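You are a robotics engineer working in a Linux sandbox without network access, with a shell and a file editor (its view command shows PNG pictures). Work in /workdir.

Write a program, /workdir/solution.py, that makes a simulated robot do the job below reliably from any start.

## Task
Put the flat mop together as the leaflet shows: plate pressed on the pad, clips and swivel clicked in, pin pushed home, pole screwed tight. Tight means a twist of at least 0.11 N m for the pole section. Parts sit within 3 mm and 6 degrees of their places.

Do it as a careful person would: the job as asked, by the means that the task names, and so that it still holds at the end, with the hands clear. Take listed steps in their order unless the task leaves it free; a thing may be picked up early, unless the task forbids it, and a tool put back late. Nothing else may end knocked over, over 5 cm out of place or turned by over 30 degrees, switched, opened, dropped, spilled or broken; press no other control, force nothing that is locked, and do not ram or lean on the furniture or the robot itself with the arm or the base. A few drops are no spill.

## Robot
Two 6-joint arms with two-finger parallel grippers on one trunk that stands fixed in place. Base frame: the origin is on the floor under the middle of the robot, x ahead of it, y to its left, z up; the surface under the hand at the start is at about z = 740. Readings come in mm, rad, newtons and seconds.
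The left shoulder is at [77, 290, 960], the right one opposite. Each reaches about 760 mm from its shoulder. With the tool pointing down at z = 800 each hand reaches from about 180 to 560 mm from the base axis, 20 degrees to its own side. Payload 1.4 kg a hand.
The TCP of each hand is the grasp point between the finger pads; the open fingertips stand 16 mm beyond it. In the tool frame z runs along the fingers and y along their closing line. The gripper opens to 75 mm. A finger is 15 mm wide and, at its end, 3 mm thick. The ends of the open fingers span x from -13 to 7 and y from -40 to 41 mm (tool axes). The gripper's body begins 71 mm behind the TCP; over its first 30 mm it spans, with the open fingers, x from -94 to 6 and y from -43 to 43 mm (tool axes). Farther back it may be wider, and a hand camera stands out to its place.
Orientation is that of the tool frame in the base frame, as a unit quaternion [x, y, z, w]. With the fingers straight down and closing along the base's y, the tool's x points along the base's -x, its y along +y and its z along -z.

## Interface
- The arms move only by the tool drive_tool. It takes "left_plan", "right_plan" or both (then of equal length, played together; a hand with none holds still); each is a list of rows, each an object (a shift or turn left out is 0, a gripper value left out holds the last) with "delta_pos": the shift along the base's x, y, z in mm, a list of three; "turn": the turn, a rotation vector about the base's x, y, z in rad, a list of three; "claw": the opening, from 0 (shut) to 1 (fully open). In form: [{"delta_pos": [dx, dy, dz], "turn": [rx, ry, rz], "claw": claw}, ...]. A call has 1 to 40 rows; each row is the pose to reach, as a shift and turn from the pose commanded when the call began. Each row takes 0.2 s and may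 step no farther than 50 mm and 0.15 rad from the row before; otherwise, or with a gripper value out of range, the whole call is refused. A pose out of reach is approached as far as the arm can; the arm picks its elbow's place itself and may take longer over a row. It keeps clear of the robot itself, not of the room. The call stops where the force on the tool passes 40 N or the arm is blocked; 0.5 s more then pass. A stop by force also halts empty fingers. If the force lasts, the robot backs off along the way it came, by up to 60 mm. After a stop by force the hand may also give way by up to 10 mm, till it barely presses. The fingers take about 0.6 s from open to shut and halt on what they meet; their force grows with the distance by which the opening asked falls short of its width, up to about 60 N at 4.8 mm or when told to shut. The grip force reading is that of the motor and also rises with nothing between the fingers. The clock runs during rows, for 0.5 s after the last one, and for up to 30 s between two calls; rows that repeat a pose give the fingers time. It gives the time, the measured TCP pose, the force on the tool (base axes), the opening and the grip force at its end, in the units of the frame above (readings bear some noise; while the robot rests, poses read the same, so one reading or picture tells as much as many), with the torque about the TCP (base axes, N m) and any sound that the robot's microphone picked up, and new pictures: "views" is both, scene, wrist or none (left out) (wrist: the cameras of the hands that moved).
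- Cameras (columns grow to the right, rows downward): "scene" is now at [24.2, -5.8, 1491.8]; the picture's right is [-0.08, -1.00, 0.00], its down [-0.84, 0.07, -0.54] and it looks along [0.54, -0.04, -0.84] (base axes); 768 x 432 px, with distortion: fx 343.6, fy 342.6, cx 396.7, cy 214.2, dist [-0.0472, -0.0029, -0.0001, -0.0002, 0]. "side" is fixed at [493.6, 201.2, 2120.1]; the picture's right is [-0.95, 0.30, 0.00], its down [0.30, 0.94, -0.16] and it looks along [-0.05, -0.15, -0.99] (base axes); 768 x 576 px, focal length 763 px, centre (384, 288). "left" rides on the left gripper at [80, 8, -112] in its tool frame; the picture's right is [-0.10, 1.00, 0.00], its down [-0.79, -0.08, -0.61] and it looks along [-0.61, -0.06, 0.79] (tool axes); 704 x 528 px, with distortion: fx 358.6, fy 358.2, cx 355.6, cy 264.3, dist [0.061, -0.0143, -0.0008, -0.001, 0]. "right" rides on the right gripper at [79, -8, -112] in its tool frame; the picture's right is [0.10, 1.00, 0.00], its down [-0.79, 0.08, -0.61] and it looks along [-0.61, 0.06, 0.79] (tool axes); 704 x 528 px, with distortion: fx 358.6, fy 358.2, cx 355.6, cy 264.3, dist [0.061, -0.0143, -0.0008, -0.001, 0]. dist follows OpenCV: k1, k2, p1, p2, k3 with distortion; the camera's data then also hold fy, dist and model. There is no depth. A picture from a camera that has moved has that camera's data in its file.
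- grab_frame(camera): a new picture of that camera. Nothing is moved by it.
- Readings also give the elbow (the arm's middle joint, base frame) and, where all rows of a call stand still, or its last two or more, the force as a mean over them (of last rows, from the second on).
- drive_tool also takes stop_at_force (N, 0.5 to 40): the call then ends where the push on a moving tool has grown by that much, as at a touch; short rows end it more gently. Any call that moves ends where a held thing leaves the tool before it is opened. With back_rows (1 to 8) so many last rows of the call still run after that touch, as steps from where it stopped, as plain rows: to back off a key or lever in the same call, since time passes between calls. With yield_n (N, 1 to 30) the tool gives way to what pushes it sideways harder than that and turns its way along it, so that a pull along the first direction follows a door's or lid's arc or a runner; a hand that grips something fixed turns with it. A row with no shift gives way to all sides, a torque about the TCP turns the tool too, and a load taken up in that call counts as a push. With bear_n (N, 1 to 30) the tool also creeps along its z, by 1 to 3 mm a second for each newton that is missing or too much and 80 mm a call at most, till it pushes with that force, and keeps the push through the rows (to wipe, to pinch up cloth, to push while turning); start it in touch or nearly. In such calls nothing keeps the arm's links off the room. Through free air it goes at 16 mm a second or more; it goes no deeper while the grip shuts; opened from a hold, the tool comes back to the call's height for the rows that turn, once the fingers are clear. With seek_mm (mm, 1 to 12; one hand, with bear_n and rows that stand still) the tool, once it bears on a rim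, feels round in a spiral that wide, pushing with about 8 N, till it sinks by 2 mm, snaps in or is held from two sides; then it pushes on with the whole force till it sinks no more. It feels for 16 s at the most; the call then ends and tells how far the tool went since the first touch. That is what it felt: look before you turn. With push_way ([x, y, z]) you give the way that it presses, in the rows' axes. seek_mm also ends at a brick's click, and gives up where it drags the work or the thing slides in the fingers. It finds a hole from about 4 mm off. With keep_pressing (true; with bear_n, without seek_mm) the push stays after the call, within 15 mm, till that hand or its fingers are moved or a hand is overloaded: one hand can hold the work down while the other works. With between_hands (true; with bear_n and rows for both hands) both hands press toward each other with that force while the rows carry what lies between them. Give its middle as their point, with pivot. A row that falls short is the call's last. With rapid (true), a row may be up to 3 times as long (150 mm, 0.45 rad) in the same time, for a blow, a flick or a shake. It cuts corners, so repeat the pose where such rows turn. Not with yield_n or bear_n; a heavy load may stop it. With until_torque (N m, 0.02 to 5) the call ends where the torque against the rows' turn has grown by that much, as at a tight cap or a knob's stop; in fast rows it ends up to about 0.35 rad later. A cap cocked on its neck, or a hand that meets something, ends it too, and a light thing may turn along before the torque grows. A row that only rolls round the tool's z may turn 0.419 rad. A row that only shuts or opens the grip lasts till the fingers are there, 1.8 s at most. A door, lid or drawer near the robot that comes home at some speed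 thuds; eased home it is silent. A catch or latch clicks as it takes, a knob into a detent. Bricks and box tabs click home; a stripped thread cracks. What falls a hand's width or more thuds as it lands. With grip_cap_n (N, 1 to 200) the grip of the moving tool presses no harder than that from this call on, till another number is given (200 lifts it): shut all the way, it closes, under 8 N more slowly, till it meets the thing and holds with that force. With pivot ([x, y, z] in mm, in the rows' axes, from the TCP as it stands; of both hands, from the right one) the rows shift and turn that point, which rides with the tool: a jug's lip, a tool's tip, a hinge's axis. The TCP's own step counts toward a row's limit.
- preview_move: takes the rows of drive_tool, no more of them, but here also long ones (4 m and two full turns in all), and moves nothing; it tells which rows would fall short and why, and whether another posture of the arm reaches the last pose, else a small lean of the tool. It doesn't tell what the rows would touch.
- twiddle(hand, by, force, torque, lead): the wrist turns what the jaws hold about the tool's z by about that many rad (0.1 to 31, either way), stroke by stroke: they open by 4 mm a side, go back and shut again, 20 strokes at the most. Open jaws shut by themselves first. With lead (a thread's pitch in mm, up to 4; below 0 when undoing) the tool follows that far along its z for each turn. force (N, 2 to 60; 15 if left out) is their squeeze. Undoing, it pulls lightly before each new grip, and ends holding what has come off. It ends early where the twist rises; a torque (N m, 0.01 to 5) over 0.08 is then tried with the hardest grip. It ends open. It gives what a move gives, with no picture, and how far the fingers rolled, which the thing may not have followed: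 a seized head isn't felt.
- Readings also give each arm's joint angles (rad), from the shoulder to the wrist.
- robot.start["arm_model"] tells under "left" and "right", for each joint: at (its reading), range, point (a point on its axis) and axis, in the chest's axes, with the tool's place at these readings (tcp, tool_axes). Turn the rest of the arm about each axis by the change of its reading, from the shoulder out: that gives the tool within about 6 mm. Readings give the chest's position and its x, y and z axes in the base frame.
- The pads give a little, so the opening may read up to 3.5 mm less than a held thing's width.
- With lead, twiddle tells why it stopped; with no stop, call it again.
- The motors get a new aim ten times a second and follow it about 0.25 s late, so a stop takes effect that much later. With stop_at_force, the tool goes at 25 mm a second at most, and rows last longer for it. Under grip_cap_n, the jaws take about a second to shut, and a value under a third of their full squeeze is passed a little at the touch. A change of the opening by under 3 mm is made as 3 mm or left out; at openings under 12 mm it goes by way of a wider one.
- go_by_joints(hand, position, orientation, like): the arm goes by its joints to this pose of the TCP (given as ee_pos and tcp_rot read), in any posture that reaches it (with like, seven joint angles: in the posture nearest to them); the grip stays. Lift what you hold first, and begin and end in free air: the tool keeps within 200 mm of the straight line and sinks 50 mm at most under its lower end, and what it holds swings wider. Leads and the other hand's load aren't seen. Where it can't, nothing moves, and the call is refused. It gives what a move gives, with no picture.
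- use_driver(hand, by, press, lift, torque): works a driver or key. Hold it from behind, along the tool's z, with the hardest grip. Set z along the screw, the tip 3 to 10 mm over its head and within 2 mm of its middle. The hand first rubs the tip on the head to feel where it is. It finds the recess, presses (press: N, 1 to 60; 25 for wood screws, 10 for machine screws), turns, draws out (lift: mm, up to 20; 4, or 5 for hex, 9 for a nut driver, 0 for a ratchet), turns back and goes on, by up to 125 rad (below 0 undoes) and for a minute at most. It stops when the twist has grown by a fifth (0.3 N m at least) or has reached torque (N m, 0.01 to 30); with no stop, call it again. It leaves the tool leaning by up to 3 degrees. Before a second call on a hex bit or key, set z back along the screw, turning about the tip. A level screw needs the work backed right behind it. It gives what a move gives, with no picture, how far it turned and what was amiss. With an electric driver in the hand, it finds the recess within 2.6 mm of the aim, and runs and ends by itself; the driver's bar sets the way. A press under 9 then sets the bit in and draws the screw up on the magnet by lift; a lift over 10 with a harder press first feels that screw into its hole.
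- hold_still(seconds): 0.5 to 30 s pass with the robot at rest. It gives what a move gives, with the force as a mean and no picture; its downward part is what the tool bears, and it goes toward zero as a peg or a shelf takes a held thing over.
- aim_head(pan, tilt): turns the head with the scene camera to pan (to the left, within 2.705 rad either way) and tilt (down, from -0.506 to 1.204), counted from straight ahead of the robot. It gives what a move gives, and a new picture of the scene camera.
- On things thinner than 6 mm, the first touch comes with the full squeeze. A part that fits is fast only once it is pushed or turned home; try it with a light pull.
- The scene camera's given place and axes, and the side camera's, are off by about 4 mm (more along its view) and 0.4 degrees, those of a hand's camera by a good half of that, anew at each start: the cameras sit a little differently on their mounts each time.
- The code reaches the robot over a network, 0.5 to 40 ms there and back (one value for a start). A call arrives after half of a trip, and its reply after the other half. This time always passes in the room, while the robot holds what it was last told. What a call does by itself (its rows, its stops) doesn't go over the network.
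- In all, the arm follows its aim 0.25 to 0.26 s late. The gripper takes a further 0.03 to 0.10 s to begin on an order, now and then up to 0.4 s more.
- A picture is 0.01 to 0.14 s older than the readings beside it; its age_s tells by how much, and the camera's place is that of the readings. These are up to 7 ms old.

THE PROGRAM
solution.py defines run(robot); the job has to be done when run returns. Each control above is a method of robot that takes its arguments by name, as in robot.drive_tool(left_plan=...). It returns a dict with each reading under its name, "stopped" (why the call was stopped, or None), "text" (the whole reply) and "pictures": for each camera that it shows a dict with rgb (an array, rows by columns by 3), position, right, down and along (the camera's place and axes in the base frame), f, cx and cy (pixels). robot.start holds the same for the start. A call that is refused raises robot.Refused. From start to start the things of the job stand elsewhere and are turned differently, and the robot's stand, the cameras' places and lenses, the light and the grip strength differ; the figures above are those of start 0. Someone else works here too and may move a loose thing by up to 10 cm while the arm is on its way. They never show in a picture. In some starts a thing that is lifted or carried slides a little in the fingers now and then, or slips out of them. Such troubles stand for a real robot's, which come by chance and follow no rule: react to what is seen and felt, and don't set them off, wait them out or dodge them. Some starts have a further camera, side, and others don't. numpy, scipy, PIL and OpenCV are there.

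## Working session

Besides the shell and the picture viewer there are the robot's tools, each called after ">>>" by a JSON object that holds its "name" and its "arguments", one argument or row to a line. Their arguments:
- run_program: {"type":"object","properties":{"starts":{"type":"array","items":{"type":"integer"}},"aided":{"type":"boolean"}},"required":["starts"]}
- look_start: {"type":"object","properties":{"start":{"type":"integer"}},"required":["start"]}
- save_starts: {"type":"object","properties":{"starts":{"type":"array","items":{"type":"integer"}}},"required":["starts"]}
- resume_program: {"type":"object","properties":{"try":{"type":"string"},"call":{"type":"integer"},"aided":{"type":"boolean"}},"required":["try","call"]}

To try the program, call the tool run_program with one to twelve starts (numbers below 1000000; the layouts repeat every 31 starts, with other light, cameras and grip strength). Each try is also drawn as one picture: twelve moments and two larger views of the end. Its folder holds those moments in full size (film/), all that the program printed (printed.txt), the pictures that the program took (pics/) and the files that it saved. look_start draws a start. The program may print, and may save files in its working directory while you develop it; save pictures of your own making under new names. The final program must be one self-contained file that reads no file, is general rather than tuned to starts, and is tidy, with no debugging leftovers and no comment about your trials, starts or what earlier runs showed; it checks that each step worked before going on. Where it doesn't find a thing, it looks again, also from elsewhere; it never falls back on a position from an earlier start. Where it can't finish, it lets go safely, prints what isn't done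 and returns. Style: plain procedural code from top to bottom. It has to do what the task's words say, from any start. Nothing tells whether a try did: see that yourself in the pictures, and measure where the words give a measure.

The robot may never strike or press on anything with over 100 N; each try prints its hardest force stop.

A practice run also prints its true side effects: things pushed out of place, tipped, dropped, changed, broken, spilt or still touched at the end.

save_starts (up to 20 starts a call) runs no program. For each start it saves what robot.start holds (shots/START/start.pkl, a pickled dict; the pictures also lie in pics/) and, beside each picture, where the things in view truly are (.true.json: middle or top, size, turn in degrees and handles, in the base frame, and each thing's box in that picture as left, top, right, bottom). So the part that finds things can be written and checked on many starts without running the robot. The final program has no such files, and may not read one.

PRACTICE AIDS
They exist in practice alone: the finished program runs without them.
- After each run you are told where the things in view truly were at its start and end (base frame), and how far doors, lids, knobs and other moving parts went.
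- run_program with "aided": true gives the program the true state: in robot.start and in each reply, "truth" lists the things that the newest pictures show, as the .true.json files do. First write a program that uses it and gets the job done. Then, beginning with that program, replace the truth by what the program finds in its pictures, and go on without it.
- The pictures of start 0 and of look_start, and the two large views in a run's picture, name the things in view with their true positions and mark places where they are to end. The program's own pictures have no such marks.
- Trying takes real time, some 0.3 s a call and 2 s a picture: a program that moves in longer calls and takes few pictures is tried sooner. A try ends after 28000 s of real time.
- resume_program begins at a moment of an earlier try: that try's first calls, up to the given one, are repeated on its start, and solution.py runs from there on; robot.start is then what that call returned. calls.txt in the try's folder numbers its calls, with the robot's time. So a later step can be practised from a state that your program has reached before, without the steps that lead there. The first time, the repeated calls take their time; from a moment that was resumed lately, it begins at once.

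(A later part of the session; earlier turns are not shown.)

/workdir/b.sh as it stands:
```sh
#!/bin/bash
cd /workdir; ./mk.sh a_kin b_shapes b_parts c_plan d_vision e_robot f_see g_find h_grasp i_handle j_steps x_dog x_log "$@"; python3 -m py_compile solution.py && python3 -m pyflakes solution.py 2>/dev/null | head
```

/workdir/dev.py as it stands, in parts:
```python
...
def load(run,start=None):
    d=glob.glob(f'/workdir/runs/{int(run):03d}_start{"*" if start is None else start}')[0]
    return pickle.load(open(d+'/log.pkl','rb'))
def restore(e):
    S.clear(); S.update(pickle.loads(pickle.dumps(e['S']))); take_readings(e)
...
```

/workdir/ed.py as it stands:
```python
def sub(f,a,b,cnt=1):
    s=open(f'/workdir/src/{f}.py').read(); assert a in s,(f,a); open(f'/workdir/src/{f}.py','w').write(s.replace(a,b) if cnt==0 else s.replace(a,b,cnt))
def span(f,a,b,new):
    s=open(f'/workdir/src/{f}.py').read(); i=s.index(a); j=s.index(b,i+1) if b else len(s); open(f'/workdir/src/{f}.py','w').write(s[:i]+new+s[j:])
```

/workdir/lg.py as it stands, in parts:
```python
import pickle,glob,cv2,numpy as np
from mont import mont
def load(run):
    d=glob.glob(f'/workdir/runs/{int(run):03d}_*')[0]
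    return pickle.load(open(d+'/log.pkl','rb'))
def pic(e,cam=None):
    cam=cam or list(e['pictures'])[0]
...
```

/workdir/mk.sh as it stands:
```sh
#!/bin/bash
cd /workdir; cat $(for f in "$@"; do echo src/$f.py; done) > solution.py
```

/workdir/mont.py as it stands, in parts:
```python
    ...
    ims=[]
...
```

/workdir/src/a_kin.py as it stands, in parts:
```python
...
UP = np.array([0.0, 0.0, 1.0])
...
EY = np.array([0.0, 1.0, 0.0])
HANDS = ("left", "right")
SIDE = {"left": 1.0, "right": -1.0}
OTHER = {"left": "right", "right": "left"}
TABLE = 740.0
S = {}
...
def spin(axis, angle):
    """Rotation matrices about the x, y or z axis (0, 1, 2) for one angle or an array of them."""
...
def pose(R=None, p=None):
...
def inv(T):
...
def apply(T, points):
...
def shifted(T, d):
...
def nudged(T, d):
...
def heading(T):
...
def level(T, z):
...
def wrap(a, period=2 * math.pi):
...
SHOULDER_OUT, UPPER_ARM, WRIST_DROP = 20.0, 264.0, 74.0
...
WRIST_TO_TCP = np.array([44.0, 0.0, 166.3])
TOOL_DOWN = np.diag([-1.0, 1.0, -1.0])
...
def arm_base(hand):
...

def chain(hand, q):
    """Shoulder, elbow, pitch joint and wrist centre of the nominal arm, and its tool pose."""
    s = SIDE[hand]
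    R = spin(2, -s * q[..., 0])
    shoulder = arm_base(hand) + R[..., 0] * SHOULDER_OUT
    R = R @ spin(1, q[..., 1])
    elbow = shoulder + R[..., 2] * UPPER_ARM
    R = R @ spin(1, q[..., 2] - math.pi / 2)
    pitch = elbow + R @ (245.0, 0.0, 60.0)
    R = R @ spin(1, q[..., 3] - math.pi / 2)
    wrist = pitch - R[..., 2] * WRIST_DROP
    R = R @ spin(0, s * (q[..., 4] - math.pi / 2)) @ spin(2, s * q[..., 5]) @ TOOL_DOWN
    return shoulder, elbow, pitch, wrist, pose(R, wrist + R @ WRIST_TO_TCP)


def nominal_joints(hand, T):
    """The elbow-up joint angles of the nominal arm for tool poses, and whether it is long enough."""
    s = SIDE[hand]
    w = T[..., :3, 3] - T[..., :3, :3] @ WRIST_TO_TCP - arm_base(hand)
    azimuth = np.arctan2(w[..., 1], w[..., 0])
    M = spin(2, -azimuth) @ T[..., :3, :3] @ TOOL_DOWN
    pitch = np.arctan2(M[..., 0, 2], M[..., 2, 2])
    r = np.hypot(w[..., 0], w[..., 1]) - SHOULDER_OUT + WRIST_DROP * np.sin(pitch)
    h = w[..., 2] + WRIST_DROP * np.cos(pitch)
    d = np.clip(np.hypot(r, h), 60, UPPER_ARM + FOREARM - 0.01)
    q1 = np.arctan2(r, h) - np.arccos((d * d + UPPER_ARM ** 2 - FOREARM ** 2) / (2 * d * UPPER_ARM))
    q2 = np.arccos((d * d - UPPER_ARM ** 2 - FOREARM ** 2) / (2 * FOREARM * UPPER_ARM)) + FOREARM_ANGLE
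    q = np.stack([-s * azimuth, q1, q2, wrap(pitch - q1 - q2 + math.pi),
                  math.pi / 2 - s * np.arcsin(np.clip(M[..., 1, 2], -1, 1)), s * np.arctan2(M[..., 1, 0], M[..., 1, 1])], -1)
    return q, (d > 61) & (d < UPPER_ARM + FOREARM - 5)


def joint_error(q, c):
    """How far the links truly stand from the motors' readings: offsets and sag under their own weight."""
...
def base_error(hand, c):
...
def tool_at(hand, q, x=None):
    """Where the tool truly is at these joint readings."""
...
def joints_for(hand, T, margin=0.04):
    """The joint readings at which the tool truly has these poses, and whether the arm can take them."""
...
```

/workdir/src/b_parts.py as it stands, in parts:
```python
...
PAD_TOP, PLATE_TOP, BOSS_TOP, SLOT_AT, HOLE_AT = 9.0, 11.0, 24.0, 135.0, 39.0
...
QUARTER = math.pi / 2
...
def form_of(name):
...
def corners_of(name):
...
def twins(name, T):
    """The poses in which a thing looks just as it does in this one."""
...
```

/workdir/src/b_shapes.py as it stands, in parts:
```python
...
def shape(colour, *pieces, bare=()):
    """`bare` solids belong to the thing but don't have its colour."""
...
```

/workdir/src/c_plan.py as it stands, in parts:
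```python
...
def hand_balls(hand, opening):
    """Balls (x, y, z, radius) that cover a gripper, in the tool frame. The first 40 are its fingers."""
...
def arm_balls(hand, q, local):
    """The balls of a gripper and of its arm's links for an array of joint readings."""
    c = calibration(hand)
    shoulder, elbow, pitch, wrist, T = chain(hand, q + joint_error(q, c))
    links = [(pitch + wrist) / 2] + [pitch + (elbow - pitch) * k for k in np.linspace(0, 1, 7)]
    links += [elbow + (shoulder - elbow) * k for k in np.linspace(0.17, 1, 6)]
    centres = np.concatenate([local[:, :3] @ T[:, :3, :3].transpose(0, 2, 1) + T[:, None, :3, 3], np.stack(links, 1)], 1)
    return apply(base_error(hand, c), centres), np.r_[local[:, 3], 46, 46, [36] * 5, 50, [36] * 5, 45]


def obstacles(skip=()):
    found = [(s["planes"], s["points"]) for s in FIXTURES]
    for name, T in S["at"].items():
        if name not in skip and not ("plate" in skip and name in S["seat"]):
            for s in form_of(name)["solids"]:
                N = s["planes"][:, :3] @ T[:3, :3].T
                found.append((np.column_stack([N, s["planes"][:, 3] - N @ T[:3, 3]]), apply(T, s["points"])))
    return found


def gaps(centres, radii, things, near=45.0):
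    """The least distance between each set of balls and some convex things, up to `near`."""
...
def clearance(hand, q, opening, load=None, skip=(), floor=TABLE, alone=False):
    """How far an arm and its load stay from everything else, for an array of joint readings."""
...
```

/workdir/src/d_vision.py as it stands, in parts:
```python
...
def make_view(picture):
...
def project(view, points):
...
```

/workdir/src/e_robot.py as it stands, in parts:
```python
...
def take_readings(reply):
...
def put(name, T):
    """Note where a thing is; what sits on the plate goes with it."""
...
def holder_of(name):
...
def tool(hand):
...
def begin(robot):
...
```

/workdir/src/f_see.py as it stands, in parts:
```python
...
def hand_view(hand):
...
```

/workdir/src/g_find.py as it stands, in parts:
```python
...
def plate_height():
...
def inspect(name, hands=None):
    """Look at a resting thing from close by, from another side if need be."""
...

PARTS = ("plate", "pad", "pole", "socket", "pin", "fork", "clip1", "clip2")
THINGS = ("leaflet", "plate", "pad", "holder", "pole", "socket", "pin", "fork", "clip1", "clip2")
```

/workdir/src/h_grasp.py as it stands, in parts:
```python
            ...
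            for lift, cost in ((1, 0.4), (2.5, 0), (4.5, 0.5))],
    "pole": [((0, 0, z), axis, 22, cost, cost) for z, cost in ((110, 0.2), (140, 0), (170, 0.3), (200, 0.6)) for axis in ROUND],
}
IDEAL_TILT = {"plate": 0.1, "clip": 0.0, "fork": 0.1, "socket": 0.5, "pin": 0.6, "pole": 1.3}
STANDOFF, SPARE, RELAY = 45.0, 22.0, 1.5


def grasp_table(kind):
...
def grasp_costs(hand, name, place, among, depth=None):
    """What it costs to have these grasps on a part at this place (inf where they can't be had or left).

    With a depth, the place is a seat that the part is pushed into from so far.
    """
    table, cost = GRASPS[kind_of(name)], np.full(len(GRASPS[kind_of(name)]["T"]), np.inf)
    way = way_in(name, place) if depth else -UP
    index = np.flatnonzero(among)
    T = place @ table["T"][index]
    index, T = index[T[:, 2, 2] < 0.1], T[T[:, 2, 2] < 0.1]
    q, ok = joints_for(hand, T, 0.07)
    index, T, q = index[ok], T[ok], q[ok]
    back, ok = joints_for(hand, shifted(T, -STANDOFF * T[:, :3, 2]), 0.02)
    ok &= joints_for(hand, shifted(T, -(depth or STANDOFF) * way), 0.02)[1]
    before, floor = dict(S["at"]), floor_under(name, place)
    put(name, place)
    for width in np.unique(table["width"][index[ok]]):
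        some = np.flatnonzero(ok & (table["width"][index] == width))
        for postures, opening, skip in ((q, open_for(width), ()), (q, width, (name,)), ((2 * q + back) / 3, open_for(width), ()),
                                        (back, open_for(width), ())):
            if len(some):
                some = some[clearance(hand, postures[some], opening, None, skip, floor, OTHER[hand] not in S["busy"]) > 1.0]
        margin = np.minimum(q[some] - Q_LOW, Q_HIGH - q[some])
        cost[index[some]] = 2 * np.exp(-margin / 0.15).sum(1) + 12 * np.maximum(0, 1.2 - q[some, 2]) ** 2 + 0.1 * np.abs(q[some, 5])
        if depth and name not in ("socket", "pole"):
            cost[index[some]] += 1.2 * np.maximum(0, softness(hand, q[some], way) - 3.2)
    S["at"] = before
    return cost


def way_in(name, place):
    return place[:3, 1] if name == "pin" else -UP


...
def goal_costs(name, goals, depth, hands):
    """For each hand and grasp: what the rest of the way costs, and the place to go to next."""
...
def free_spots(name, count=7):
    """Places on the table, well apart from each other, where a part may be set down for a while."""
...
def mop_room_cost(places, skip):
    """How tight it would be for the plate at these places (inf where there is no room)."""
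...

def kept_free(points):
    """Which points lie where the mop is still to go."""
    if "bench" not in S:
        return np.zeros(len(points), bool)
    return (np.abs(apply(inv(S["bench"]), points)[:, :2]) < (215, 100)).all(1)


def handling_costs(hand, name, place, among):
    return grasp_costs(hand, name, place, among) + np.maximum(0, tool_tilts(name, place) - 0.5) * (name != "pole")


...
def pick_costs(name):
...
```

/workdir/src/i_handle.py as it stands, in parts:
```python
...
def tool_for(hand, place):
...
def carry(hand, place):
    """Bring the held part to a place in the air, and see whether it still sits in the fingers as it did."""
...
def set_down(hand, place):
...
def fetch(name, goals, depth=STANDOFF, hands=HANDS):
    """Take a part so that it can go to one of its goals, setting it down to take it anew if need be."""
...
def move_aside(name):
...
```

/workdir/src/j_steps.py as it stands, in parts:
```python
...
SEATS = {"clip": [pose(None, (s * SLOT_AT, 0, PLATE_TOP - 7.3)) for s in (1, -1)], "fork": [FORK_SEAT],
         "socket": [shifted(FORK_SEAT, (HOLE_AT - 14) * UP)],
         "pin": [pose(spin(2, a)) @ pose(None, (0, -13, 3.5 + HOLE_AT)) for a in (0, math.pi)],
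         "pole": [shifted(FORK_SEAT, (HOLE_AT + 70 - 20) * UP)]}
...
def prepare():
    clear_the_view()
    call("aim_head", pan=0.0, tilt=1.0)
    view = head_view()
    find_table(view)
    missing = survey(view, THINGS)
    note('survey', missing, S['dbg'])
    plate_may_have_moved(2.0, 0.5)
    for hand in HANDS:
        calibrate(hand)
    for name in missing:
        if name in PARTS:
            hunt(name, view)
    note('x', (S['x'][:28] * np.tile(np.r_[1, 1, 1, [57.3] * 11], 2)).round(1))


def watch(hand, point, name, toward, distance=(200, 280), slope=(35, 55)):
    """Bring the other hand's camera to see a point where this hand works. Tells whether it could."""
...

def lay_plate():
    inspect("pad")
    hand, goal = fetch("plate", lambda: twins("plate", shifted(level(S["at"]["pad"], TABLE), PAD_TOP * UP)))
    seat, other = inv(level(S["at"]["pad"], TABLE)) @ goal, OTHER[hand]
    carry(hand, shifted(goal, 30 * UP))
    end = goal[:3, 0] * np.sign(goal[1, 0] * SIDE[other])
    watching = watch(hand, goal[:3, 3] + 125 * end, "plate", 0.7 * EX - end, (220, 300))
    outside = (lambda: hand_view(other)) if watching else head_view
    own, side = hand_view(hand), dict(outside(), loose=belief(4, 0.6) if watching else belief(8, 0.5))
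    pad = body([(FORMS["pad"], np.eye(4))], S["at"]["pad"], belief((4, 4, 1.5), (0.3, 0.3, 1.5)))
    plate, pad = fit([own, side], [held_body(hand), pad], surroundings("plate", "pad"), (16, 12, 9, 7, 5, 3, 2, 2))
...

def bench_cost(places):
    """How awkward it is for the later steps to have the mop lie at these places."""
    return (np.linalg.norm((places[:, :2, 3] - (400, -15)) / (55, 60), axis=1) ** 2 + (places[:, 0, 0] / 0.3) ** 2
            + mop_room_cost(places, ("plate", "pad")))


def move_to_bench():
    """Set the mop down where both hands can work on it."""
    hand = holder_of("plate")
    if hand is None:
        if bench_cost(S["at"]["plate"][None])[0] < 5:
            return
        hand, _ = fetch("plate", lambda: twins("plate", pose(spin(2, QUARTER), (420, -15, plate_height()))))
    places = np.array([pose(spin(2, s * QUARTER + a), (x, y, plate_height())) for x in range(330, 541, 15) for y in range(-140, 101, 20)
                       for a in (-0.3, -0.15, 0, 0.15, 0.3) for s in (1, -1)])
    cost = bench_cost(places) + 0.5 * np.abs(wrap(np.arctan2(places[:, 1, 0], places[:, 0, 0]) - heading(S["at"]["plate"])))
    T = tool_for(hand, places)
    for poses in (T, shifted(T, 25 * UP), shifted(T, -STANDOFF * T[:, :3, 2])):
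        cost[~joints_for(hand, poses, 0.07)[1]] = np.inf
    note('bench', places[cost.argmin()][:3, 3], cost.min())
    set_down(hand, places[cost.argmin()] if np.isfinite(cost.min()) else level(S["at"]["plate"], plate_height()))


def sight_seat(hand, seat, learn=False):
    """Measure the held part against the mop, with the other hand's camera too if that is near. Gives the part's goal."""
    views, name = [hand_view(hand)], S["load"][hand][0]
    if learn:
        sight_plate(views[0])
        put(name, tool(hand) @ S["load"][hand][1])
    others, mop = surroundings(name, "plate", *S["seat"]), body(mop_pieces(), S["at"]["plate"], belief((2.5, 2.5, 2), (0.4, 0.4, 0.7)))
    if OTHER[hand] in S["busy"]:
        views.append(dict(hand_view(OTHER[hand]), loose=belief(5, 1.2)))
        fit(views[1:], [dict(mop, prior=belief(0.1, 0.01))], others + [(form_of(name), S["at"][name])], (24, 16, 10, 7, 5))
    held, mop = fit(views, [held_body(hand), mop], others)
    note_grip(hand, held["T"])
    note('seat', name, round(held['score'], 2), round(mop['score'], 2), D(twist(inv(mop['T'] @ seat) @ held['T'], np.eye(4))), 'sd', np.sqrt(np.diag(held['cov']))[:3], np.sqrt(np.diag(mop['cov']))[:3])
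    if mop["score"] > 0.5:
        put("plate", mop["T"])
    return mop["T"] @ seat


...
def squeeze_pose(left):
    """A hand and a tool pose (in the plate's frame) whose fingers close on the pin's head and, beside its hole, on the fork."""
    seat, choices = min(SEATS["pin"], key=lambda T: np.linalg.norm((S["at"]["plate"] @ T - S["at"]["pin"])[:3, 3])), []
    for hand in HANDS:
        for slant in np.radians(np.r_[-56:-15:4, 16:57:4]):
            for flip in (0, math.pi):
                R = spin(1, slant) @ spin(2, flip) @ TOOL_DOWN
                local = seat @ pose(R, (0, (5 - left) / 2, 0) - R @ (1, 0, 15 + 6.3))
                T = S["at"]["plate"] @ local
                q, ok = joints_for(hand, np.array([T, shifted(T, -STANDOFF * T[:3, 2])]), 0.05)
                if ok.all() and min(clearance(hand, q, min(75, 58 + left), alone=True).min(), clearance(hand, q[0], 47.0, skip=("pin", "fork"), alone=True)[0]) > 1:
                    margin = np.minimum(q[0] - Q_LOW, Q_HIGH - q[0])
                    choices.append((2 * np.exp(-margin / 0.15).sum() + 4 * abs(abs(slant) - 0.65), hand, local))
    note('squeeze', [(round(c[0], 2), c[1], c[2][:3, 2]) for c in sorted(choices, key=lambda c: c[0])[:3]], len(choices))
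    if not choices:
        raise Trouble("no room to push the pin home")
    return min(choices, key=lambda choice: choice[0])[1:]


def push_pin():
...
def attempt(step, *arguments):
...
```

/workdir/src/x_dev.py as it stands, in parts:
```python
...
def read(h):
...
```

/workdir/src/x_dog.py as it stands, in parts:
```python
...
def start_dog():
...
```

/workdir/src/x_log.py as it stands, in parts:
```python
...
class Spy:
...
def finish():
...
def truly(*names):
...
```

```bash
cd /workdir; cat > t26.py <<'E'
exec(open('dev.py').read())
exec(open('src/i_handle.py').read());exec(open('src/j_steps.py').read())
L=load(25,7); restore(L[-3]); e=L[-2]
A=S['aim']['right']; rows=e['kw']['right_plan']
Ts=np.array([nudged(A,np.r_[r['delta_pos'],r['turn']]) for r in rows]); q=nominal_joints('right',Ts)[0]
c,r=arm_balls('right',q,hand_balls('right',75)); P=S['at']['pole']
pole=[o for o in obstacles([n for n in S['at'] if n!='pole'])][3:]
print(gaps(c,r,pole,99.).round()); print(tool_at('right',q)[:,:3,3].round()[::2].T)
restore(L[-1]); n='pin'
goals=[S['at']['plate']@T@pose(None,(0,-12,0)) for s in SEATS['pin'] for T in twins('pin',s)]
here,good=pick_costs(n); at=goal_costs(n,goals,40,HANDS)
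for h in HANDS: print(h,np.isfinite(here[h]).sum(),np.isfinite(at[h][0]).sum(),at[h][0].min())
print(free_spots('pin'))
E
python3 t26.py
```

```text
[99. 99. 99. 99. 99. 99. 99. 99. 99. 99. 99. 99. 99. 99. 99. 74. 49. 41. 30. 24. 26. 26.]
[[  88.  113.  138.  159.  198.  238.  276.  309.  333.  344.  345.]
 [-577. -562. -526. -479. -472. -452. -421. -379. -328. -269. -232.]
 [1122. 1066. 1013.  971.  954.  936.  917.  897.  876.  855.  842.]]
left 0 96 4.42048613704622
right 21 0 inf
[(array([ 390., -400.,  752.]), 0.6272664476511044), (array([390., 360., 752.]), 0.6281831380476778), (array([390., 480., 752.]), 0.9653361868043976), (array([550., 200., 752.]), 1.0768126964491203), (array([490., 420., 752.]), 1.2276791771678095), (array([ 470., -480.,  752.]), 1.2646830679971384), (array([550., 320., 752.]), 1.3595377100378916)]
```

```bash
cd /workdir; rm -f v/a.png; ls runs/025_start7/film | head -20; python3 - <<'E'
import cv2,glob
fs=sorted(glob.glob('/workdir/runs/025_start7/film/*'))
im=cv2.imread(fs[-1]); print(im.shape, fs[-1])
f=cv2.imread('/workdir/runs/025_start7/film.png'); print(f.shape)
h=f.shape[0]; cv2.imwrite('v/a.png',f[int(h*0.55):])
E
```

```text
00_460s.png
01_460s.png
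02_460s.png
03_460s.png
04_460s.png
05_460s.png
06_482s.png
07_482s.png
08_482s.png
09_482s.png
10_482s.png
11_482s.png
(400, 640, 3) /workdir/runs/025_start7/film/11_482s.png
(1000, 1280, 3)
```

View /workdir/v/a.png

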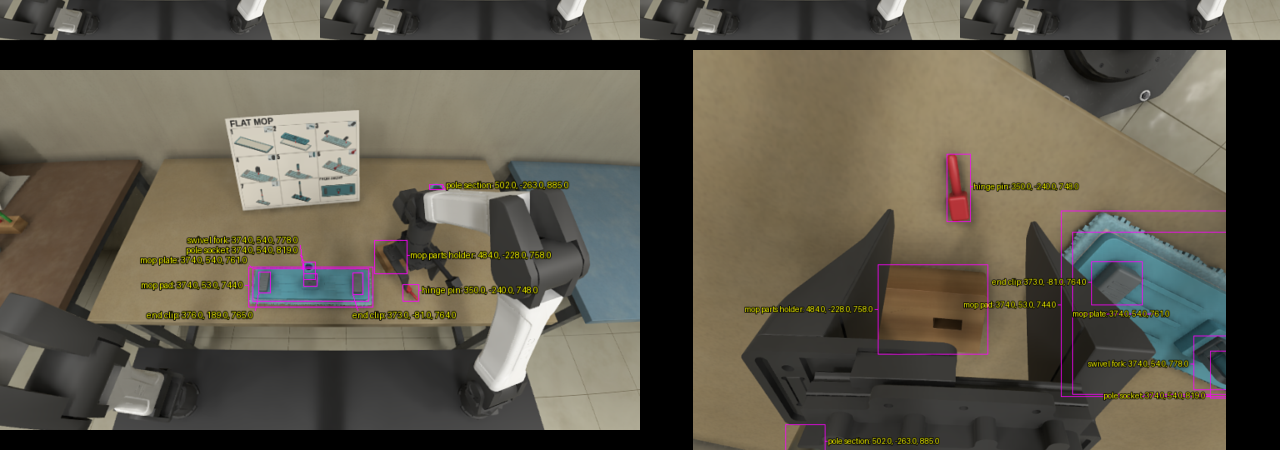

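```bash
cd /workdir; rm -f v/a.png; cat > t27.py <<'E'
exec(open('dev.py').read())
import pickle
ims=[]
def over(v,hand,s=1):
    im=np.clip(v['rgb'][:,:,::-1]*1.5,0,255).astype(np.uint8).copy(); im=cv2.resize(im,None,fx=s,fy=s,interpolation=cv2.INTER_CUBIC)
    c,r=arm_balls(hand,S['q'][hand][None],hand_balls(hand,S['opening'][hand])); c=c[0]
    m=np.zeros(im.shape[:2],np.uint8); z=(c-v['T'][:3,3])@v['T'][:3,2]
    for uv,rr,zz in zip(project(v,c),r,z):
        if zz>40: cv2.circle(m,(round(uv[0]*s),round(uv[1]*s)),round(rr*v['f'][0]/zz*s),1,-1)
    cv2.drawContours(im,cv2.findContours(m,cv2.RETR_LIST,cv2.CHAIN_APPROX_NONE)[0],-1,(0,255,0),1)
    return im
for run,st in ((17,7),(17,3),(16,None),(15,None)):
    try: L=load(run,st)
    except Exception as e: continue
    for i,e in enumerate(L):
        if i and e['pictures'] and e['S'].get('mount'):
            cam=list(e['pictures'])[0]
            if cam=='scene': continue
            restore(e); o=OTHER[cam]; p=apply(tool(o),(-60,0,-120)); C=tool(cam)@S['mount'][cam]; x=apply(inv(C),p)
            if x[2]>80 and abs(x[0]/x[2])<0.8 and -0.7<x[1]/x[2]<0.1 and x[2]<500: print(run,st,i,cam,x.round())
restore(load(17,7)[3]); L=load(17,7); S0=L[8]['S']
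e=L[0]; S.clear(); S.update(pickle.loads(pickle.dumps(L[80]['S']))); take_readings(e); print(list(e['pictures']))
v=make_view(pic(e,'scene')); a=over(v,'right',3)
c=(project(v,apply(tool('right'),(-40,0,-100))[None])[0]*3).astype(int)
cv2.imwrite('v/a.png',a[max(0,c[1]-330):c[1]+330,max(0,c[0]-400):c[0]+400])
E
python3 t27.py | head -20
```

```text
['scene', 'right', 'left', 'side']
```

View /workdir/v/a.png

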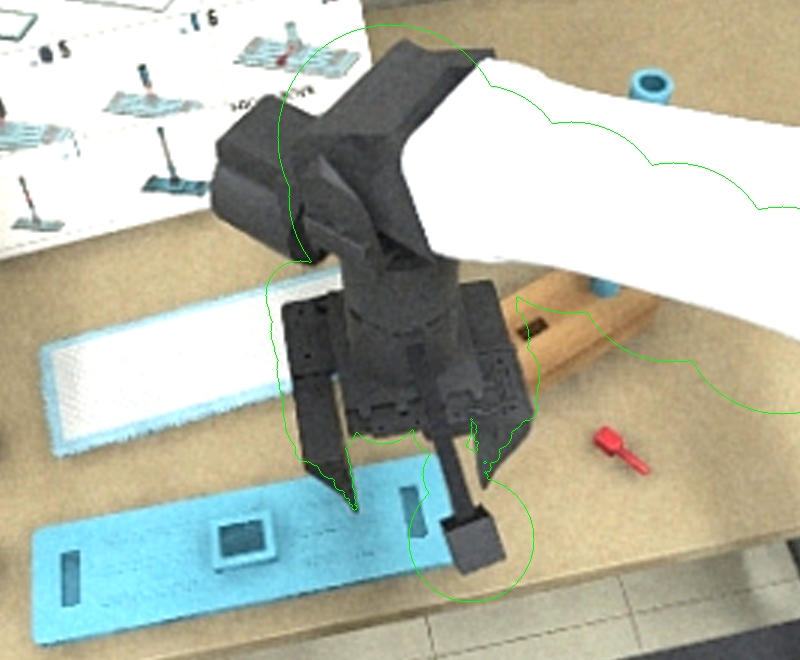

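```bash
cd /workdir; rm -f v/a.png; python3 - <<'E'
from ed import *
span('a_kin','def chain(','def nominal_joints','''def chain(hand, q):
    """Shoulder, elbow, pitch joint and wrist centre of the nominal arm, its tool pose, the forearm's root and the wrist's motor."""
    s = SIDE[hand]
    R = spin(2, -s * q[..., 0])
    shoulder = arm_base(hand) + R[..., 0] * SHOULDER_OUT
    R = R @ spin(1, q[..., 1])
    elbow = shoulder + R[..., 2] * UPPER_ARM
    R = R @ spin(1, q[..., 2] - math.pi / 2)
    root, pitch = elbow + R @ (35.0, 0.0, 60.0), elbow + R @ (245.0, 0.0, 60.0)
    R = R @ spin(1, q[..., 3] - math.pi / 2)
    wrist, motor = pitch - R[..., 2] * WRIST_DROP, pitch + R @ (58.0, 0.0, -WRIST_DROP)
    R = R @ spin(0, s * (q[..., 4] - math.pi / 2)) @ spin(2, s * q[..., 5]) @ TOOL_DOWN
    return shoulder, elbow, pitch, wrist, pose(R, wrist + R @ WRIST_TO_TCP), root, motor


''')
span('c_plan','    shoulder, elbow, pitch, wrist, T = chain','def obstacles','''    shoulder, elbow, pitch, wrist, T, root, motor = chain(hand, q + joint_error(q, c))
    links = [motor, (motor + pitch) / 2, (pitch + wrist) / 2] + [pitch + (root - pitch) * k for k in np.linspace(0, 1, 7)]
    links += [elbow + (shoulder - elbow) * k for k in np.linspace(0, 1, 7)]
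    centres = np.concatenate([local[:, :3] @ T[:, :3, :3].transpose(0, 2, 1) + T[:, None, :3, 3], np.stack(links, 1)], 1)
    return apply(base_error(hand, c), centres), np.r_[local[:, 3], 43, 43, 44, 46, [36] * 5, 42, 52, [36] * 5, 45]


''')
s=open('t27.py').read()
s=s[:s.index('for run,st in')]+'''
L=load(17,7); e=L[0]; S.clear(); S.update(pickle.loads(pickle.dumps(L[80]['S']))); take_readings(e)
out=[]
for cam,hand,sc in (('scene','right',2),('scene','left',2),('side','right',3),('side','left',3)):
    v=make_view(pic(e,cam)); a=over(v,hand,sc)
    c=(project(v,apply(tool(hand),(-20,0,-160))[None])[0]*sc).astype(int)
    c=np.clip(c,(280,230),(a.shape[1]-280,a.shape[0]-230))
    out.append(a[c[1]-230:c[1]+230,c[0]-280:c[0]+280])
cv2.imwrite('v/a.png',np.vstack([np.hstack(out[:2]),np.hstack(out[2:])]))
'''
open('t27.py','w').write(s)
E
python3 t27.py; python3 t26.py | head -2
```

```text
[ 99.  99.  99.  99.  99.  99.  99.  99.  99.  99.  99.  99.  99.  99.  99.  74.  46.  -0. -16.  13.  26.  26.]
[[  88.  113.  138.  159.  198.  238.  276.  309.  333.  344.  345.]
```

View /workdir/v/a.png

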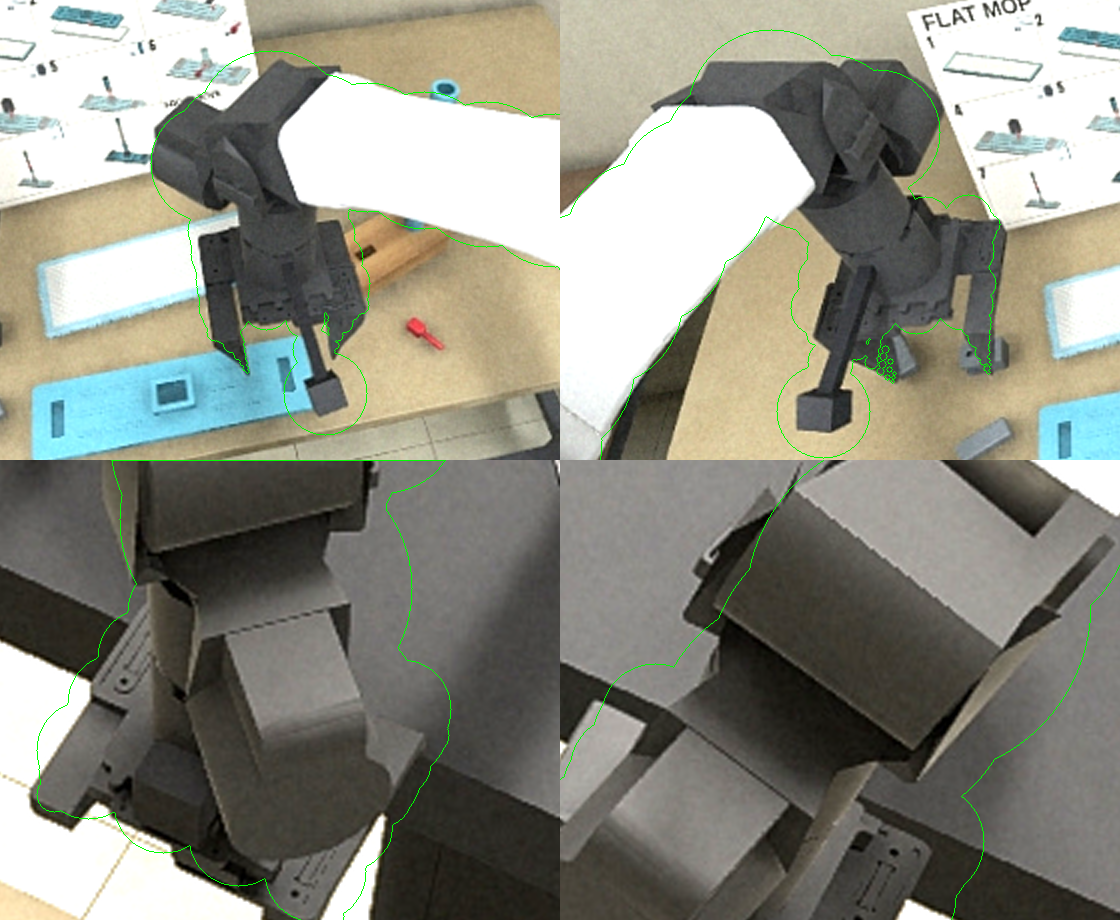

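```bash
cd /workdir; python3 - <<'E'
from ed import *
sub('c_plan','43, 43, 44, 46, [36] * 5','42, 42, 44, 50, [36] * 5')
span('j_steps','                q, ok = joints_for(hand, np.array([T, shifted(T, -STANDOFF','                    margin =','''                q, ok = joints_for(hand, np.array([T, shifted(T, -STANDOFF * T[:3, 2]), shifted(T, left / 2 * way)]), 0.05)
                if ok.all() and min(clearance(hand, q[:2], min(75, 58 + left), alone=True).min(), clearance(hand, q[2], 47.0, skip=("pin", "fork"), alone=True)[0]) > 0.5:
''')
sub('j_steps','''    for hand in HANDS:
        for slant''','''    way = (S["at"]["plate"] @ seat)[:3, 1]
    for hand in HANDS:
        for slant''')
E
cat > t25.py <<'E'
exec(open('dev.py').read())
exec(open('src/i_handle.py').read());exec(open('src/j_steps.py').read())
L=load(20,7); restore(L[417-L[0]['offset']+1]); S['load']['right']=None; full=dict(S['seat'])
def note(*a): pass
S['x']=S['x']*0
def best(n,seats,d,hand): 
    g=goal_costs(n,[S['at']['plate']@T for s in seats for T in twins(n,s)],d,(hand,))[hand][0]; return min(g.min(),9.9)
print('clipL clipR fork socket pin squeeze')
for x in (380,410,440,470):
  for y in (-60,0,60):
    row=[]
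    for yaw in (-0.3,0,0.3):
      S['at']={}; S['seat']={'pad':full['pad']}
      P=pose(spin(2,QUARTER+yaw),(x,y,749)); put('plate',P)
      c=[best('clip1',[s],30,'left') for s in SEATS['clip']]+[best('fork',SEATS['fork'],42,'left')]
      S['seat']={k:v for k,v in full.items() if k!='socket'}; put('plate',P)
      c+=[best('socket',SEATS['socket'],48,'right')]
      S['seat']=dict(full); put('plate',P)
      c+=[best('pin',[s@pose(None,(0,-12,0)) for s in SEATS['pin']],40,'right')]
      put('pin',S['at']['plate']@SEATS['pin'][1]@pose(None,(0,-15,0)))
      try: h,l=squeeze_pose(15); r=h[0]+str(round(np.degrees(np.arccos(-l[2,2]))))
      except Trouble: r='--'
      row.append(' '.join(f'{k:.1f}' for k in c)+' '+r)
    print(x,y,' | '.join(row))
E
python3 t25.py
```

```text
clipL clipR fork socket pin squeeze
380 -60 0.1 6.0 0.7 0.2 0.6 l36 | 0.1 7.2 0.7 0.1 4.1 r36 | 0.1 8.1 0.6 0.1 5.4 r36
380 0 0.0 2.2 0.2 0.2 0.5 l36 | 0.1 3.9 0.1 0.2 3.9 l52 | 0.1 5.1 0.1 0.1 4.9 r36
380 60 0.0 0.4 0.2 0.2 1.0 l36 | 0.0 1.4 0.1 0.2 3.9 l36 | 0.1 2.7 0.1 0.1 4.6 r36
410 -60 0.3 6.0 1.7 0.2 0.9 l36 | 0.1 8.4 1.5 0.1 3.0 r36 | 0.1 9.5 1.4 0.1 3.9 r36
410 0 0.1 2.9 0.2 0.2 0.7 l36 | 0.1 5.1 0.2 0.2 2.8 l52 | 0.1 6.5 0.2 0.1 3.4 r36
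410 60 0.0 0.9 0.2 0.3 1.1 l36 | 0.0 2.2 0.2 0.2 2.9 l36 | 0.1 4.0 0.1 0.1 3.1 r36
440 -60 0.8 6.9 3.0 0.2 1.4 l36 | 0.1 9.9 2.5 0.1 1.7 r36 | 0.1 9.9 2.3 0.1 3.0 r36
440 0 0.3 3.7 0.9 0.2 1.1 l36 | 0.1 6.2 0.8 0.1 1.7 l52 | 0.1 7.7 0.8 0.1 2.5 r36
440 60 0.1 1.6 0.2 0.3 1.4 l36 | 0.0 3.2 0.2 0.2 2.0 l36 | 0.1 5.3 0.1 0.1 2.2 r36
470 -60 1.7 8.0 5.0 0.2 1.7 l36 | 0.5 9.9 3.7 0.1 1.9 r36 | 0.1 9.9 3.4 0.1 3.0 r36
470 0 0.8 5.0 2.1 0.2 1.6 l36 | 0.2 7.3 1.9 0.1 1.9 l52 | 0.1 9.7 1.7 0.1 2.6 r36
470 60 0.4 2.4 0.5 0.8 1.8 l36 | 0.1 4.6 0.5 0.3 2.1 l36 | 0.1 6.7 0.5 0.1 2.4 r36
```

```bash
cd /workdir; cat > ed9.py <<'E'
from ed import *
span('h_grasp','def kept_free(','def handling_costs','''def kept_free(points):
    """Which points lie where the mop is to be put together."""
    return (np.abs(apply(inv(BENCH), points)[:, :2]) < (215, 100)).all(1)


''')
sub('h_grasp','''STANDOFF, SPARE, RELAY = 45.0, 22.0, 1.5
''','''STANDOFF, SPARE, RELAY = 45.0, 22.0, 1.5
BENCH = pose(spin(2, 1.22), (405, 20, TABLE + PAD_TOP))
''')
sub('h_grasp','''((110, 0.2), (140, 0), (170, 0.3), (200, 0.6))''','''((212, 0), (185, 1.0))''')
sub('h_grasp','''"pole": 1.3}''','''"pole": 1.08}''')
sub('h_grasp','''    S["at"] = before
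''','''        if depth and name == "pole":
            cost[index[some]] += np.maximum(0, 2.4 - stroke_of(hand, T[some], place[:3, 3])) * 4
    S["at"] = before
''')
sub('h_grasp','''def way_in(''','''def orbit(T, point, angles):
    """Tool poses turned clockwise, as seen from above, about the upright line through a point."""
    return pose(None, point) @ pose(spin(2, -np.asarray(angles))) @ pose(None, -point) @ T[..., None, :, :]


def stroke_of(hand, T, point):
    """How far the tool can go clockwise round a point from these poses."""
    return 0.1 * np.cumprod(joints_for(hand, orbit(T, point, np.arange(0.1, 3.0, 0.1)), 0.1)[1], -1).sum(-1)


def way_in(''')
span('j_steps','def bench_cost(','def sight_seat','''def bench_cost(places):
    """How awkward it is for the later steps to have the mop lie at these places."""
    turn = wrap(np.arctan2(places[:, 1, 0], places[:, 0, 0]) - heading(BENCH), math.pi)
    return (np.linalg.norm((places[:, :2, 3] - BENCH[:2, 3]) / (40, 55), axis=1) ** 2 + (turn / 0.2) ** 2
            + 0.6 * mop_room_cost(places, ("plate", "pad")))


def move_to_bench():
    """Set the mop down where both hands can work on it."""
    hand = holder_of("plate")
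    if hand is None:
        if bench_cost(S["at"]["plate"][None])[0] < 4:
            return
        hand, _ = fetch("plate", lambda: twins("plate", BENCH))
    places = np.array([pose(spin(2, a + half) @ BENCH[:3, :3], BENCH[:3, 3] + (x, y, 0)) for x in range(-75, 121, 15)
                       for y in range(-140, 101, 20) for a in (-0.3, -0.15, 0, 0.15, 0.3, 0.45) for half in (0, math.pi)])
    cost = bench_cost(places) + 0.2 * np.abs(wrap(np.arctan2(places[:, 1, 0], places[:, 0, 0]) - heading(S["at"]["plate"])))
    T = tool_for(hand, places)
    for poses in (T, shifted(T, 25 * UP), shifted(T, -STANDOFF * T[:, :3, 2])):
        cost[~joints_for(hand, poses, 0.07)[1]] = np.inf
    note('bench', places[cost.argmin()][:3, 3], np.degrees(heading(places[cost.argmin()])), cost.min())
    set_down(hand, places[cost.argmin()] if np.isfinite(cost.min()) else level(S["at"]["plate"], plate_height()))


''')
sub('j_steps','''def lay_plate():
    inspect("pad")
''','''def clear_off(name, room):
    """Move the small parts aside that lie on the plate or the pad or right beside it."""
    for part in SMALL_PARTS:
        points = apply(inv(S["at"][name]), apply(S["at"][part], form_of(part)["core"]))
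        if (np.abs(points[:, :2]) < np.add(corners_of(name).max(0)[:2], room)).all(1).any():
            move_aside(part)


def lay_plate():
    clear_off("plate", 8)
    clear_off("pad", 12)
    inspect("pad")
''')
sub('g_find','''PARTS = (''','''SMALL_PARTS = ("socket", "pin", "fork", "clip1", "clip2")
PARTS = (''')
E
python3 ed9.py; cat > src/e5.py <<'E'


def run(robot):
    start_dog(); robot = Spy(robot); begin(robot)
    try:
        prepare()
        attempt(lay_plate)
        attempt(move_to_bench)
        seat = attempt(push_in, "clip1", SEATS["clip"], 8)
        attempt(push_in, "clip2", [T for T in SEATS["clip"] if T[0, 3] * seat[0, 3] < 0], 8)
        attempt(push_in, "fork", SEATS["fork"], 20.5)
        attempt(push_in, "socket", SEATS["socket"], 26, False)
        note('STEP pin')
        push_pin()
        note('STEP pole')
        inspect("plate")
        hand, goal = fetch("pole", lambda: twins("pole", S["at"]["plate"] @ SEATS["pole"][0]), 45)
        carry(hand, shifted(goal, 45 * UP))
        note('STEP watch')
        for slope in ((15, 25), (35, 50)):
            watch(hand, goal[:3, 3] + 35 * UP, "pole", -EY, (150, 200), slope)
            hand_view(OTHER[hand]); note(truly('section', 'socket'))
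    except Trouble as e:
        note('TROUBLE', e)
    finally:
        finish()
E
./b.sh e5
```

```text
(no output)
```

>>> {"name": "run_program", "arguments": {
  "starts": [0,12,3,7,13,22],
  "aided": true
}}

```text
start 0: the program ran to its end; ended at 722 s after 601 calls; force stops 0; side effects: fm plate is still touched; fm pin is still touched; picture: runs/026_start0/film.png
truly, at the start (base frame, mm): mop pad middle [515.0, -30.0, 744.0], turned -90.0 degrees; mop plate middle [352.0, -10.0, 752.0], turned -82.0 degrees; pole socket middle [485.0, -92.0, 791.0], turned -106.0 degrees; hinge pin middle [327.0, -330.0, 748.0], turned 114.0 degrees; end clip middle [396.0, 226.0, 751.0], turned 52.0 degrees; end clip middle [539.0, 362.0, 751.0], turned 51.0 degrees; swivel fork middle [476.0, 206.0, 753.0], turned 11.0 degrees; pole section middle [508.0, -353.0, 885.0], turned -101.0 degrees; mop parts holder middle [516.0, -313.0, 758.0], turned -101.0 degrees
truly, at the end (base frame, mm): mop pad middle [413.0, -26.0, 744.0], turned -111.0 degrees; mop plate middle [414.0, -27.0, 761.0], turned -111.0 degrees; pole socket middle [414.0, -27.0, 819.0], turned -111.0 degrees; hinge pin middle [380.0, -14.0, 791.0], turned -111.0 degrees; end clip middle [366.0, -153.0, 764.0], turned 69.0 degrees; end clip middle [463.0, 99.0, 765.0], turned 69.0 degrees; swivel fork middle [414.0, -27.0, 778.0], turned 70.0 degrees; pole section middle [508.0, -353.0, 885.0], turned -101.0 degrees; mop parts holder middle [516.0, -313.0, 758.0], turned -101.0 degrees; mop leaflet middle [796.0, 7.0, 873.0], turned -96.0 degrees
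                                                                                                                                                                                                                                                                                                                                                                                                                                                                                                                                                                                                                                                                                                                                                                                                                                                                                                                                                                                                                                                                                                                                                                                                                                                                                                                                                                                                                                                                                                                                                                                                                                                                                                                                                                                                                                                                                                                                                                                                                                                                                                                                                                                                                                                                                                                                                                                                                                                                                                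                                                       
real time 634 cpu 29 calls 602 pictures 112

start 12: the program ran to its end; ended at 583 s after 454 calls; force stops 0; side effects: fm pole is still touched; picture: runs/026_start12/film.png
truly, at the start (base frame, mm): mop pad middle [452.0, 75.0, 744.0], turned -95.0 degrees; mop plate middle [289.0, -3.0, 752.0], turned -87.0 degrees; pole socket middle [346.0, -9.0, 763.0], turned -97.0 degrees; hinge pin middle [327.0, -307.0, 748.0], turned -143.0 degrees; end clip middle [348.0, 321.0, 751.0], turned 69.0 degrees; end clip middle [497.0, 478.0, 751.0], turned 103.0 degrees; swivel fork middle [459.0, 321.0, 753.0], turned -173.0 degrees; pole section middle [510.0, -300.0, 885.0], turned -89.0 degrees; mop parts holder middle [510.0, -260.0, 758.0], turned -89.0 degrees; mop leaflet middle [733.0, 176.0, 873.0], turned -86.0 degrees
truly, at the end (base frame, mm): mop pad middle [444.0, 79.0, 744.0], turned -93.0 degrees; mop plate middle [391.0, 22.0, 761.0], turned -107.0 degrees; pole socket middle [391.0, 22.0, 819.0], turned 73.0 degrees; hinge pin middle [382.0, 25.0, 791.0], turned -109.0 degrees; end clip middle [351.0, -107.0, 765.0], turned 73.0 degrees; end clip middle [431.0, 151.0, 765.0], turned 73.0 degrees; swivel fork middle [391.0, 22.0, 778.0], turned 73.0 degrees; pole section middle [510.0, -301.0, 885.0], turned -90.0 degrees; mop parts holder middle [510.0, -260.0, 758.0], turned -89.0 degrees
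                                                                                                                                                                                                                                                                                                                                                                                                                                                                                                                                                                                                                                                                                                                                                                                                                                                                                                                                                                                                                                                                                                                                                                                                                                                                                                                                                                                                                                                                                                                                                                                                                                                                                                                                                                                                                                                                                                                                                                                                                                                                                                                                                                                                                                                                                                                                                                                                                                                                                                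                                                       
real time 540 cpu 30 calls 455 pictures 128

start 3: the program ran to its end; ended at 263 s after 141 calls; force stops 0; side effects: none; picture: runs/026_start3/film.png
truly, at the start (base frame, mm): mop pad middle [422.0, -52.0, 744.0], turned -99.0 degrees; mop plate middle [242.0, -43.0, 752.0], turned -97.0 degrees; pole socket middle [438.0, -520.0, 782.0], turned -65.0 degrees; hinge pin middle [524.0, -323.0, 748.0], turned -38.0 degrees; end clip middle [265.0, 194.0, 751.0], turned 87.0 degrees; end clip middle [335.0, 376.0, 751.0], turned -89.0 degrees; swivel fork middle [455.0, 202.0, 753.0], turned 126.0 degrees; pole section middle [341.0, -396.0, 885.0], turned -124.0 degrees; mop parts holder middle [363.0, -363.0, 758.0], turned -124.0 degrees; mop leaflet middle [656.0, -17.0, 873.0], turned -89.0 degrees
truly, at the end (base frame, mm): mop pad middle [274.0, -28.0, 744.0], turned -100.0 degrees; mop plate middle [276.0, -31.0, 761.0], turned -100.0 degrees; pole socket middle [438.0, -520.0, 782.0], turned -65.0 degrees; hinge pin middle [524.0, -323.0, 748.0], turned -38.0 degrees; end clip middle [265.0, 194.0, 751.0], turned 87.0 degrees; end clip middle [335.0, 376.0, 751.0], turned -89.0 degrees; swivel fork middle [455.0, 202.0, 753.0], turned 126.0 degrees; pole section middle [341.0, -396.0, 885.0], turned -124.0 degrees; mop parts holder middle [363.0, -363.0, 758.0], turned -124.0 degrees; mop leaflet middle [656.0, -17.0, 873.0], turned -89.0 degrees
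                                                                                                                                                                                                                                                                                                                                                                                                                                                                                                                                                                                                                                                                                                                                                                                                                                                                                                                                                                                                                                                                                                                                                                                                                                                                                                                                                                                                                                                                                                                                                                                                                                                                                                                                                                                                                                                                                                                                                                                                                                                                                                                                                                                                                                                                                                                                                                                                                                                                                                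                                                        
real time 191 cpu 16 calls 142 pictures 49

start 7: the program ran to its end; ended at 627 s after 467 calls; force stops 0; side effects: fm pole is still touched; picture: runs/026_start7/film.png
truly, at the start (base frame, mm): mop pad middle [523.0, 58.0, 744.0], turned -83.0 degrees; mop plate middle [334.0, 76.0, 752.0], turned -90.0 degrees; pole socket middle [617.0, -258.0, 782.0], turned 143.0 degrees; hinge pin middle [350.0, -240.0, 748.0], turned 124.0 degrees; end clip middle [348.0, 302.0, 751.0], turned -155.0 degrees; end clip middle [484.0, 413.0, 751.0], turned 116.0 degrees; swivel fork middle [462.0, 308.0, 753.0], turned -179.0 degrees; pole section middle [499.0, -265.0, 885.0], turned -68.0 degrees; mop parts holder middle [484.0, -228.0, 758.0], turned -68.0 degrees
truly, at the end (base frame, mm): mop pad middle [404.0, 50.0, 744.0], turned -108.0 degrees; mop plate middle [405.0, 50.0, 761.0], turned -108.0 degrees; pole socket middle [423.0, 94.0, 787.0], turned -109.0 degrees; hinge pin middle [388.0, 57.0, 792.0], turned -112.0 degrees; end clip middle [447.0, 179.0, 764.0], turned -108.0 degrees; end clip middle [363.0, -78.0, 764.0], turned 72.0 degrees; swivel fork middle [405.0, 50.0, 778.0], turned -108.0 degrees; pole section middle [499.0, -265.0, 885.0], turned -68.0 degrees; mop parts holder middle [484.0, -228.0, 758.0], turned -68.0 degrees
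                                                                                                                                                                                                                                                                                                                                                                                                                                                                                                                                                                                                                                                                                                                                                                                                                                                                                                                                                                                                                                                                                                                                                                                                                                                                                                                                                                                                                                                                                                                                                                                                                                                                                                                                                                                                                                                                                                                                                                                                                                                                                                                                                                                                                                                                                                                                                                                                                                                                                                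                                                       
real time 563 cpu 34 calls 468 pictures 135

start 13: the program ran to its end; ended at 518 s after 403 calls; force stops 0; side effects: fm plate is still touched; fm pin is still touched; picture: runs/026_start13/film.png
truly, at the start (base frame, mm): mop pad middle [401.0, -52.0, 744.0], turned -90.0 degrees; mop plate middle [245.0, -15.0, 752.0], turned 78.0 degrees; pole socket middle [337.0, -328.0, 782.0], turned 21.0 degrees; hinge pin middle [314.0, -385.0, 748.0], turned 109.0 degrees; end clip middle [257.0, 278.0, 751.0], turned 169.0 degrees; end clip middle [443.0, 195.0, 751.0], turned -16.0 degrees; swivel fork middle [401.0, 316.0, 753.0], turned -98.0 degrees; pole section middle [442.0, -468.0, 885.0], turned -94.0 degrees; mop parts holder middle [444.0, -428.0, 758.0], turned -94.0 degrees
truly, at the end (base frame, mm): mop pad middle [388.0, -33.0, 744.0], turned -110.0 degrees; mop plate middle [388.0, -34.0, 761.0], turned 70.0 degrees; pole socket middle [388.0, -34.0, 819.0], turned 71.0 degrees; hinge pin middle [360.0, -24.0, 791.0], turned -110.0 degrees; end clip middle [342.0, -161.0, 764.0], turned 70.0 degrees; end clip middle [434.0, 93.0, 764.0], turned -110.0 degrees; swivel fork middle [388.0, -34.0, 778.0], turned -109.0 degrees; pole section middle [442.0, -468.0, 885.0], turned -94.0 degrees; mop leaflet middle [700.0, -204.0, 873.0], turned -81.0 degrees; mop parts holder middle [444.0, -428.0, 758.0], turned -94.0 degrees
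                                                                                                                                                                                                                                                                                                                                                                                                                                                                                                                                                                                                                                                                                                                                                                                                                                                                                                                                                                                                                                                                                                                                                                                                                                                                                                                                                                                                                                                                                                                                                                                                                                                                                                                                                                                                                                                                                                                                                                                                                                                                                                                                                                                                                                                                                                                                                                                                                                                                                                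                                                       
real time 475 cpu 22 calls 404 pictures 105

start 22: the program ran to its end; ended at 164 s after 75 calls; force stops 0; side effects: none; picture: runs/026_start22/film.png
truly, at the start (base frame, mm): mop pad middle [586.0, -11.0, 744.0], turned -91.0 degrees; mop plate middle [412.0, -39.0, 752.0], turned -83.0 degrees; pole socket middle [422.0, -359.0, 782.0], turned -117.0 degrees; hinge pin middle [379.0, -284.0, 748.0], turned 172.0 degrees; end clip middle [388.0, 227.0, 751.0], turned -32.0 degrees; end clip middle [481.0, 342.0, 751.0], turned -177.0 degrees; swivel fork middle [517.0, 254.0, 753.0], turned 36.0 degrees; pole section middle [661.0, -393.0, 885.0], turned -111.0 degrees
truly, at the end (base frame, mm): mop pad middle [586.0, -11.0, 744.0], turned -91.0 degrees; mop plate middle [469.0, -23.0, 757.0], turned -86.0 degrees; pole socket middle [422.0, -359.0, 782.0], turned -117.0 degrees; hinge pin middle [379.0, -284.0, 748.0], turned 172.0 degrees; end clip middle [388.0, 227.0, 751.0], turned -32.0 degrees; end clip middle [481.0, 342.0, 751.0], turned -177.0 degrees; swivel fork middle [517.0, 254.0, 753.0], turned 36.0 degrees; pole section middle [661.0, -393.0, 885.0], turned -111.0 degrees; mop leaflet middle [804.0, 81.0, 873.0], turned -76.0 degrees; mop parts holder middle [675.0, -355.0, 758.0], turned -111.0 degrees
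                                                                                                                                                                                                                                                                                                                                                                                                                                                                                                                                                                                                                                                                                                                                                                                                                                                                                                                                                                                                                                                                                                                                                                                                                                                                                                                                                                                                                                                                                                                                                                                                                                                                                                                                                                                                                                                                                                                                                                                                                                                                                                                                                                                                                                                                                                                                                                                                                                                                                                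                                                         
real time 117 cpu 19 calls 76 pictures 36
```

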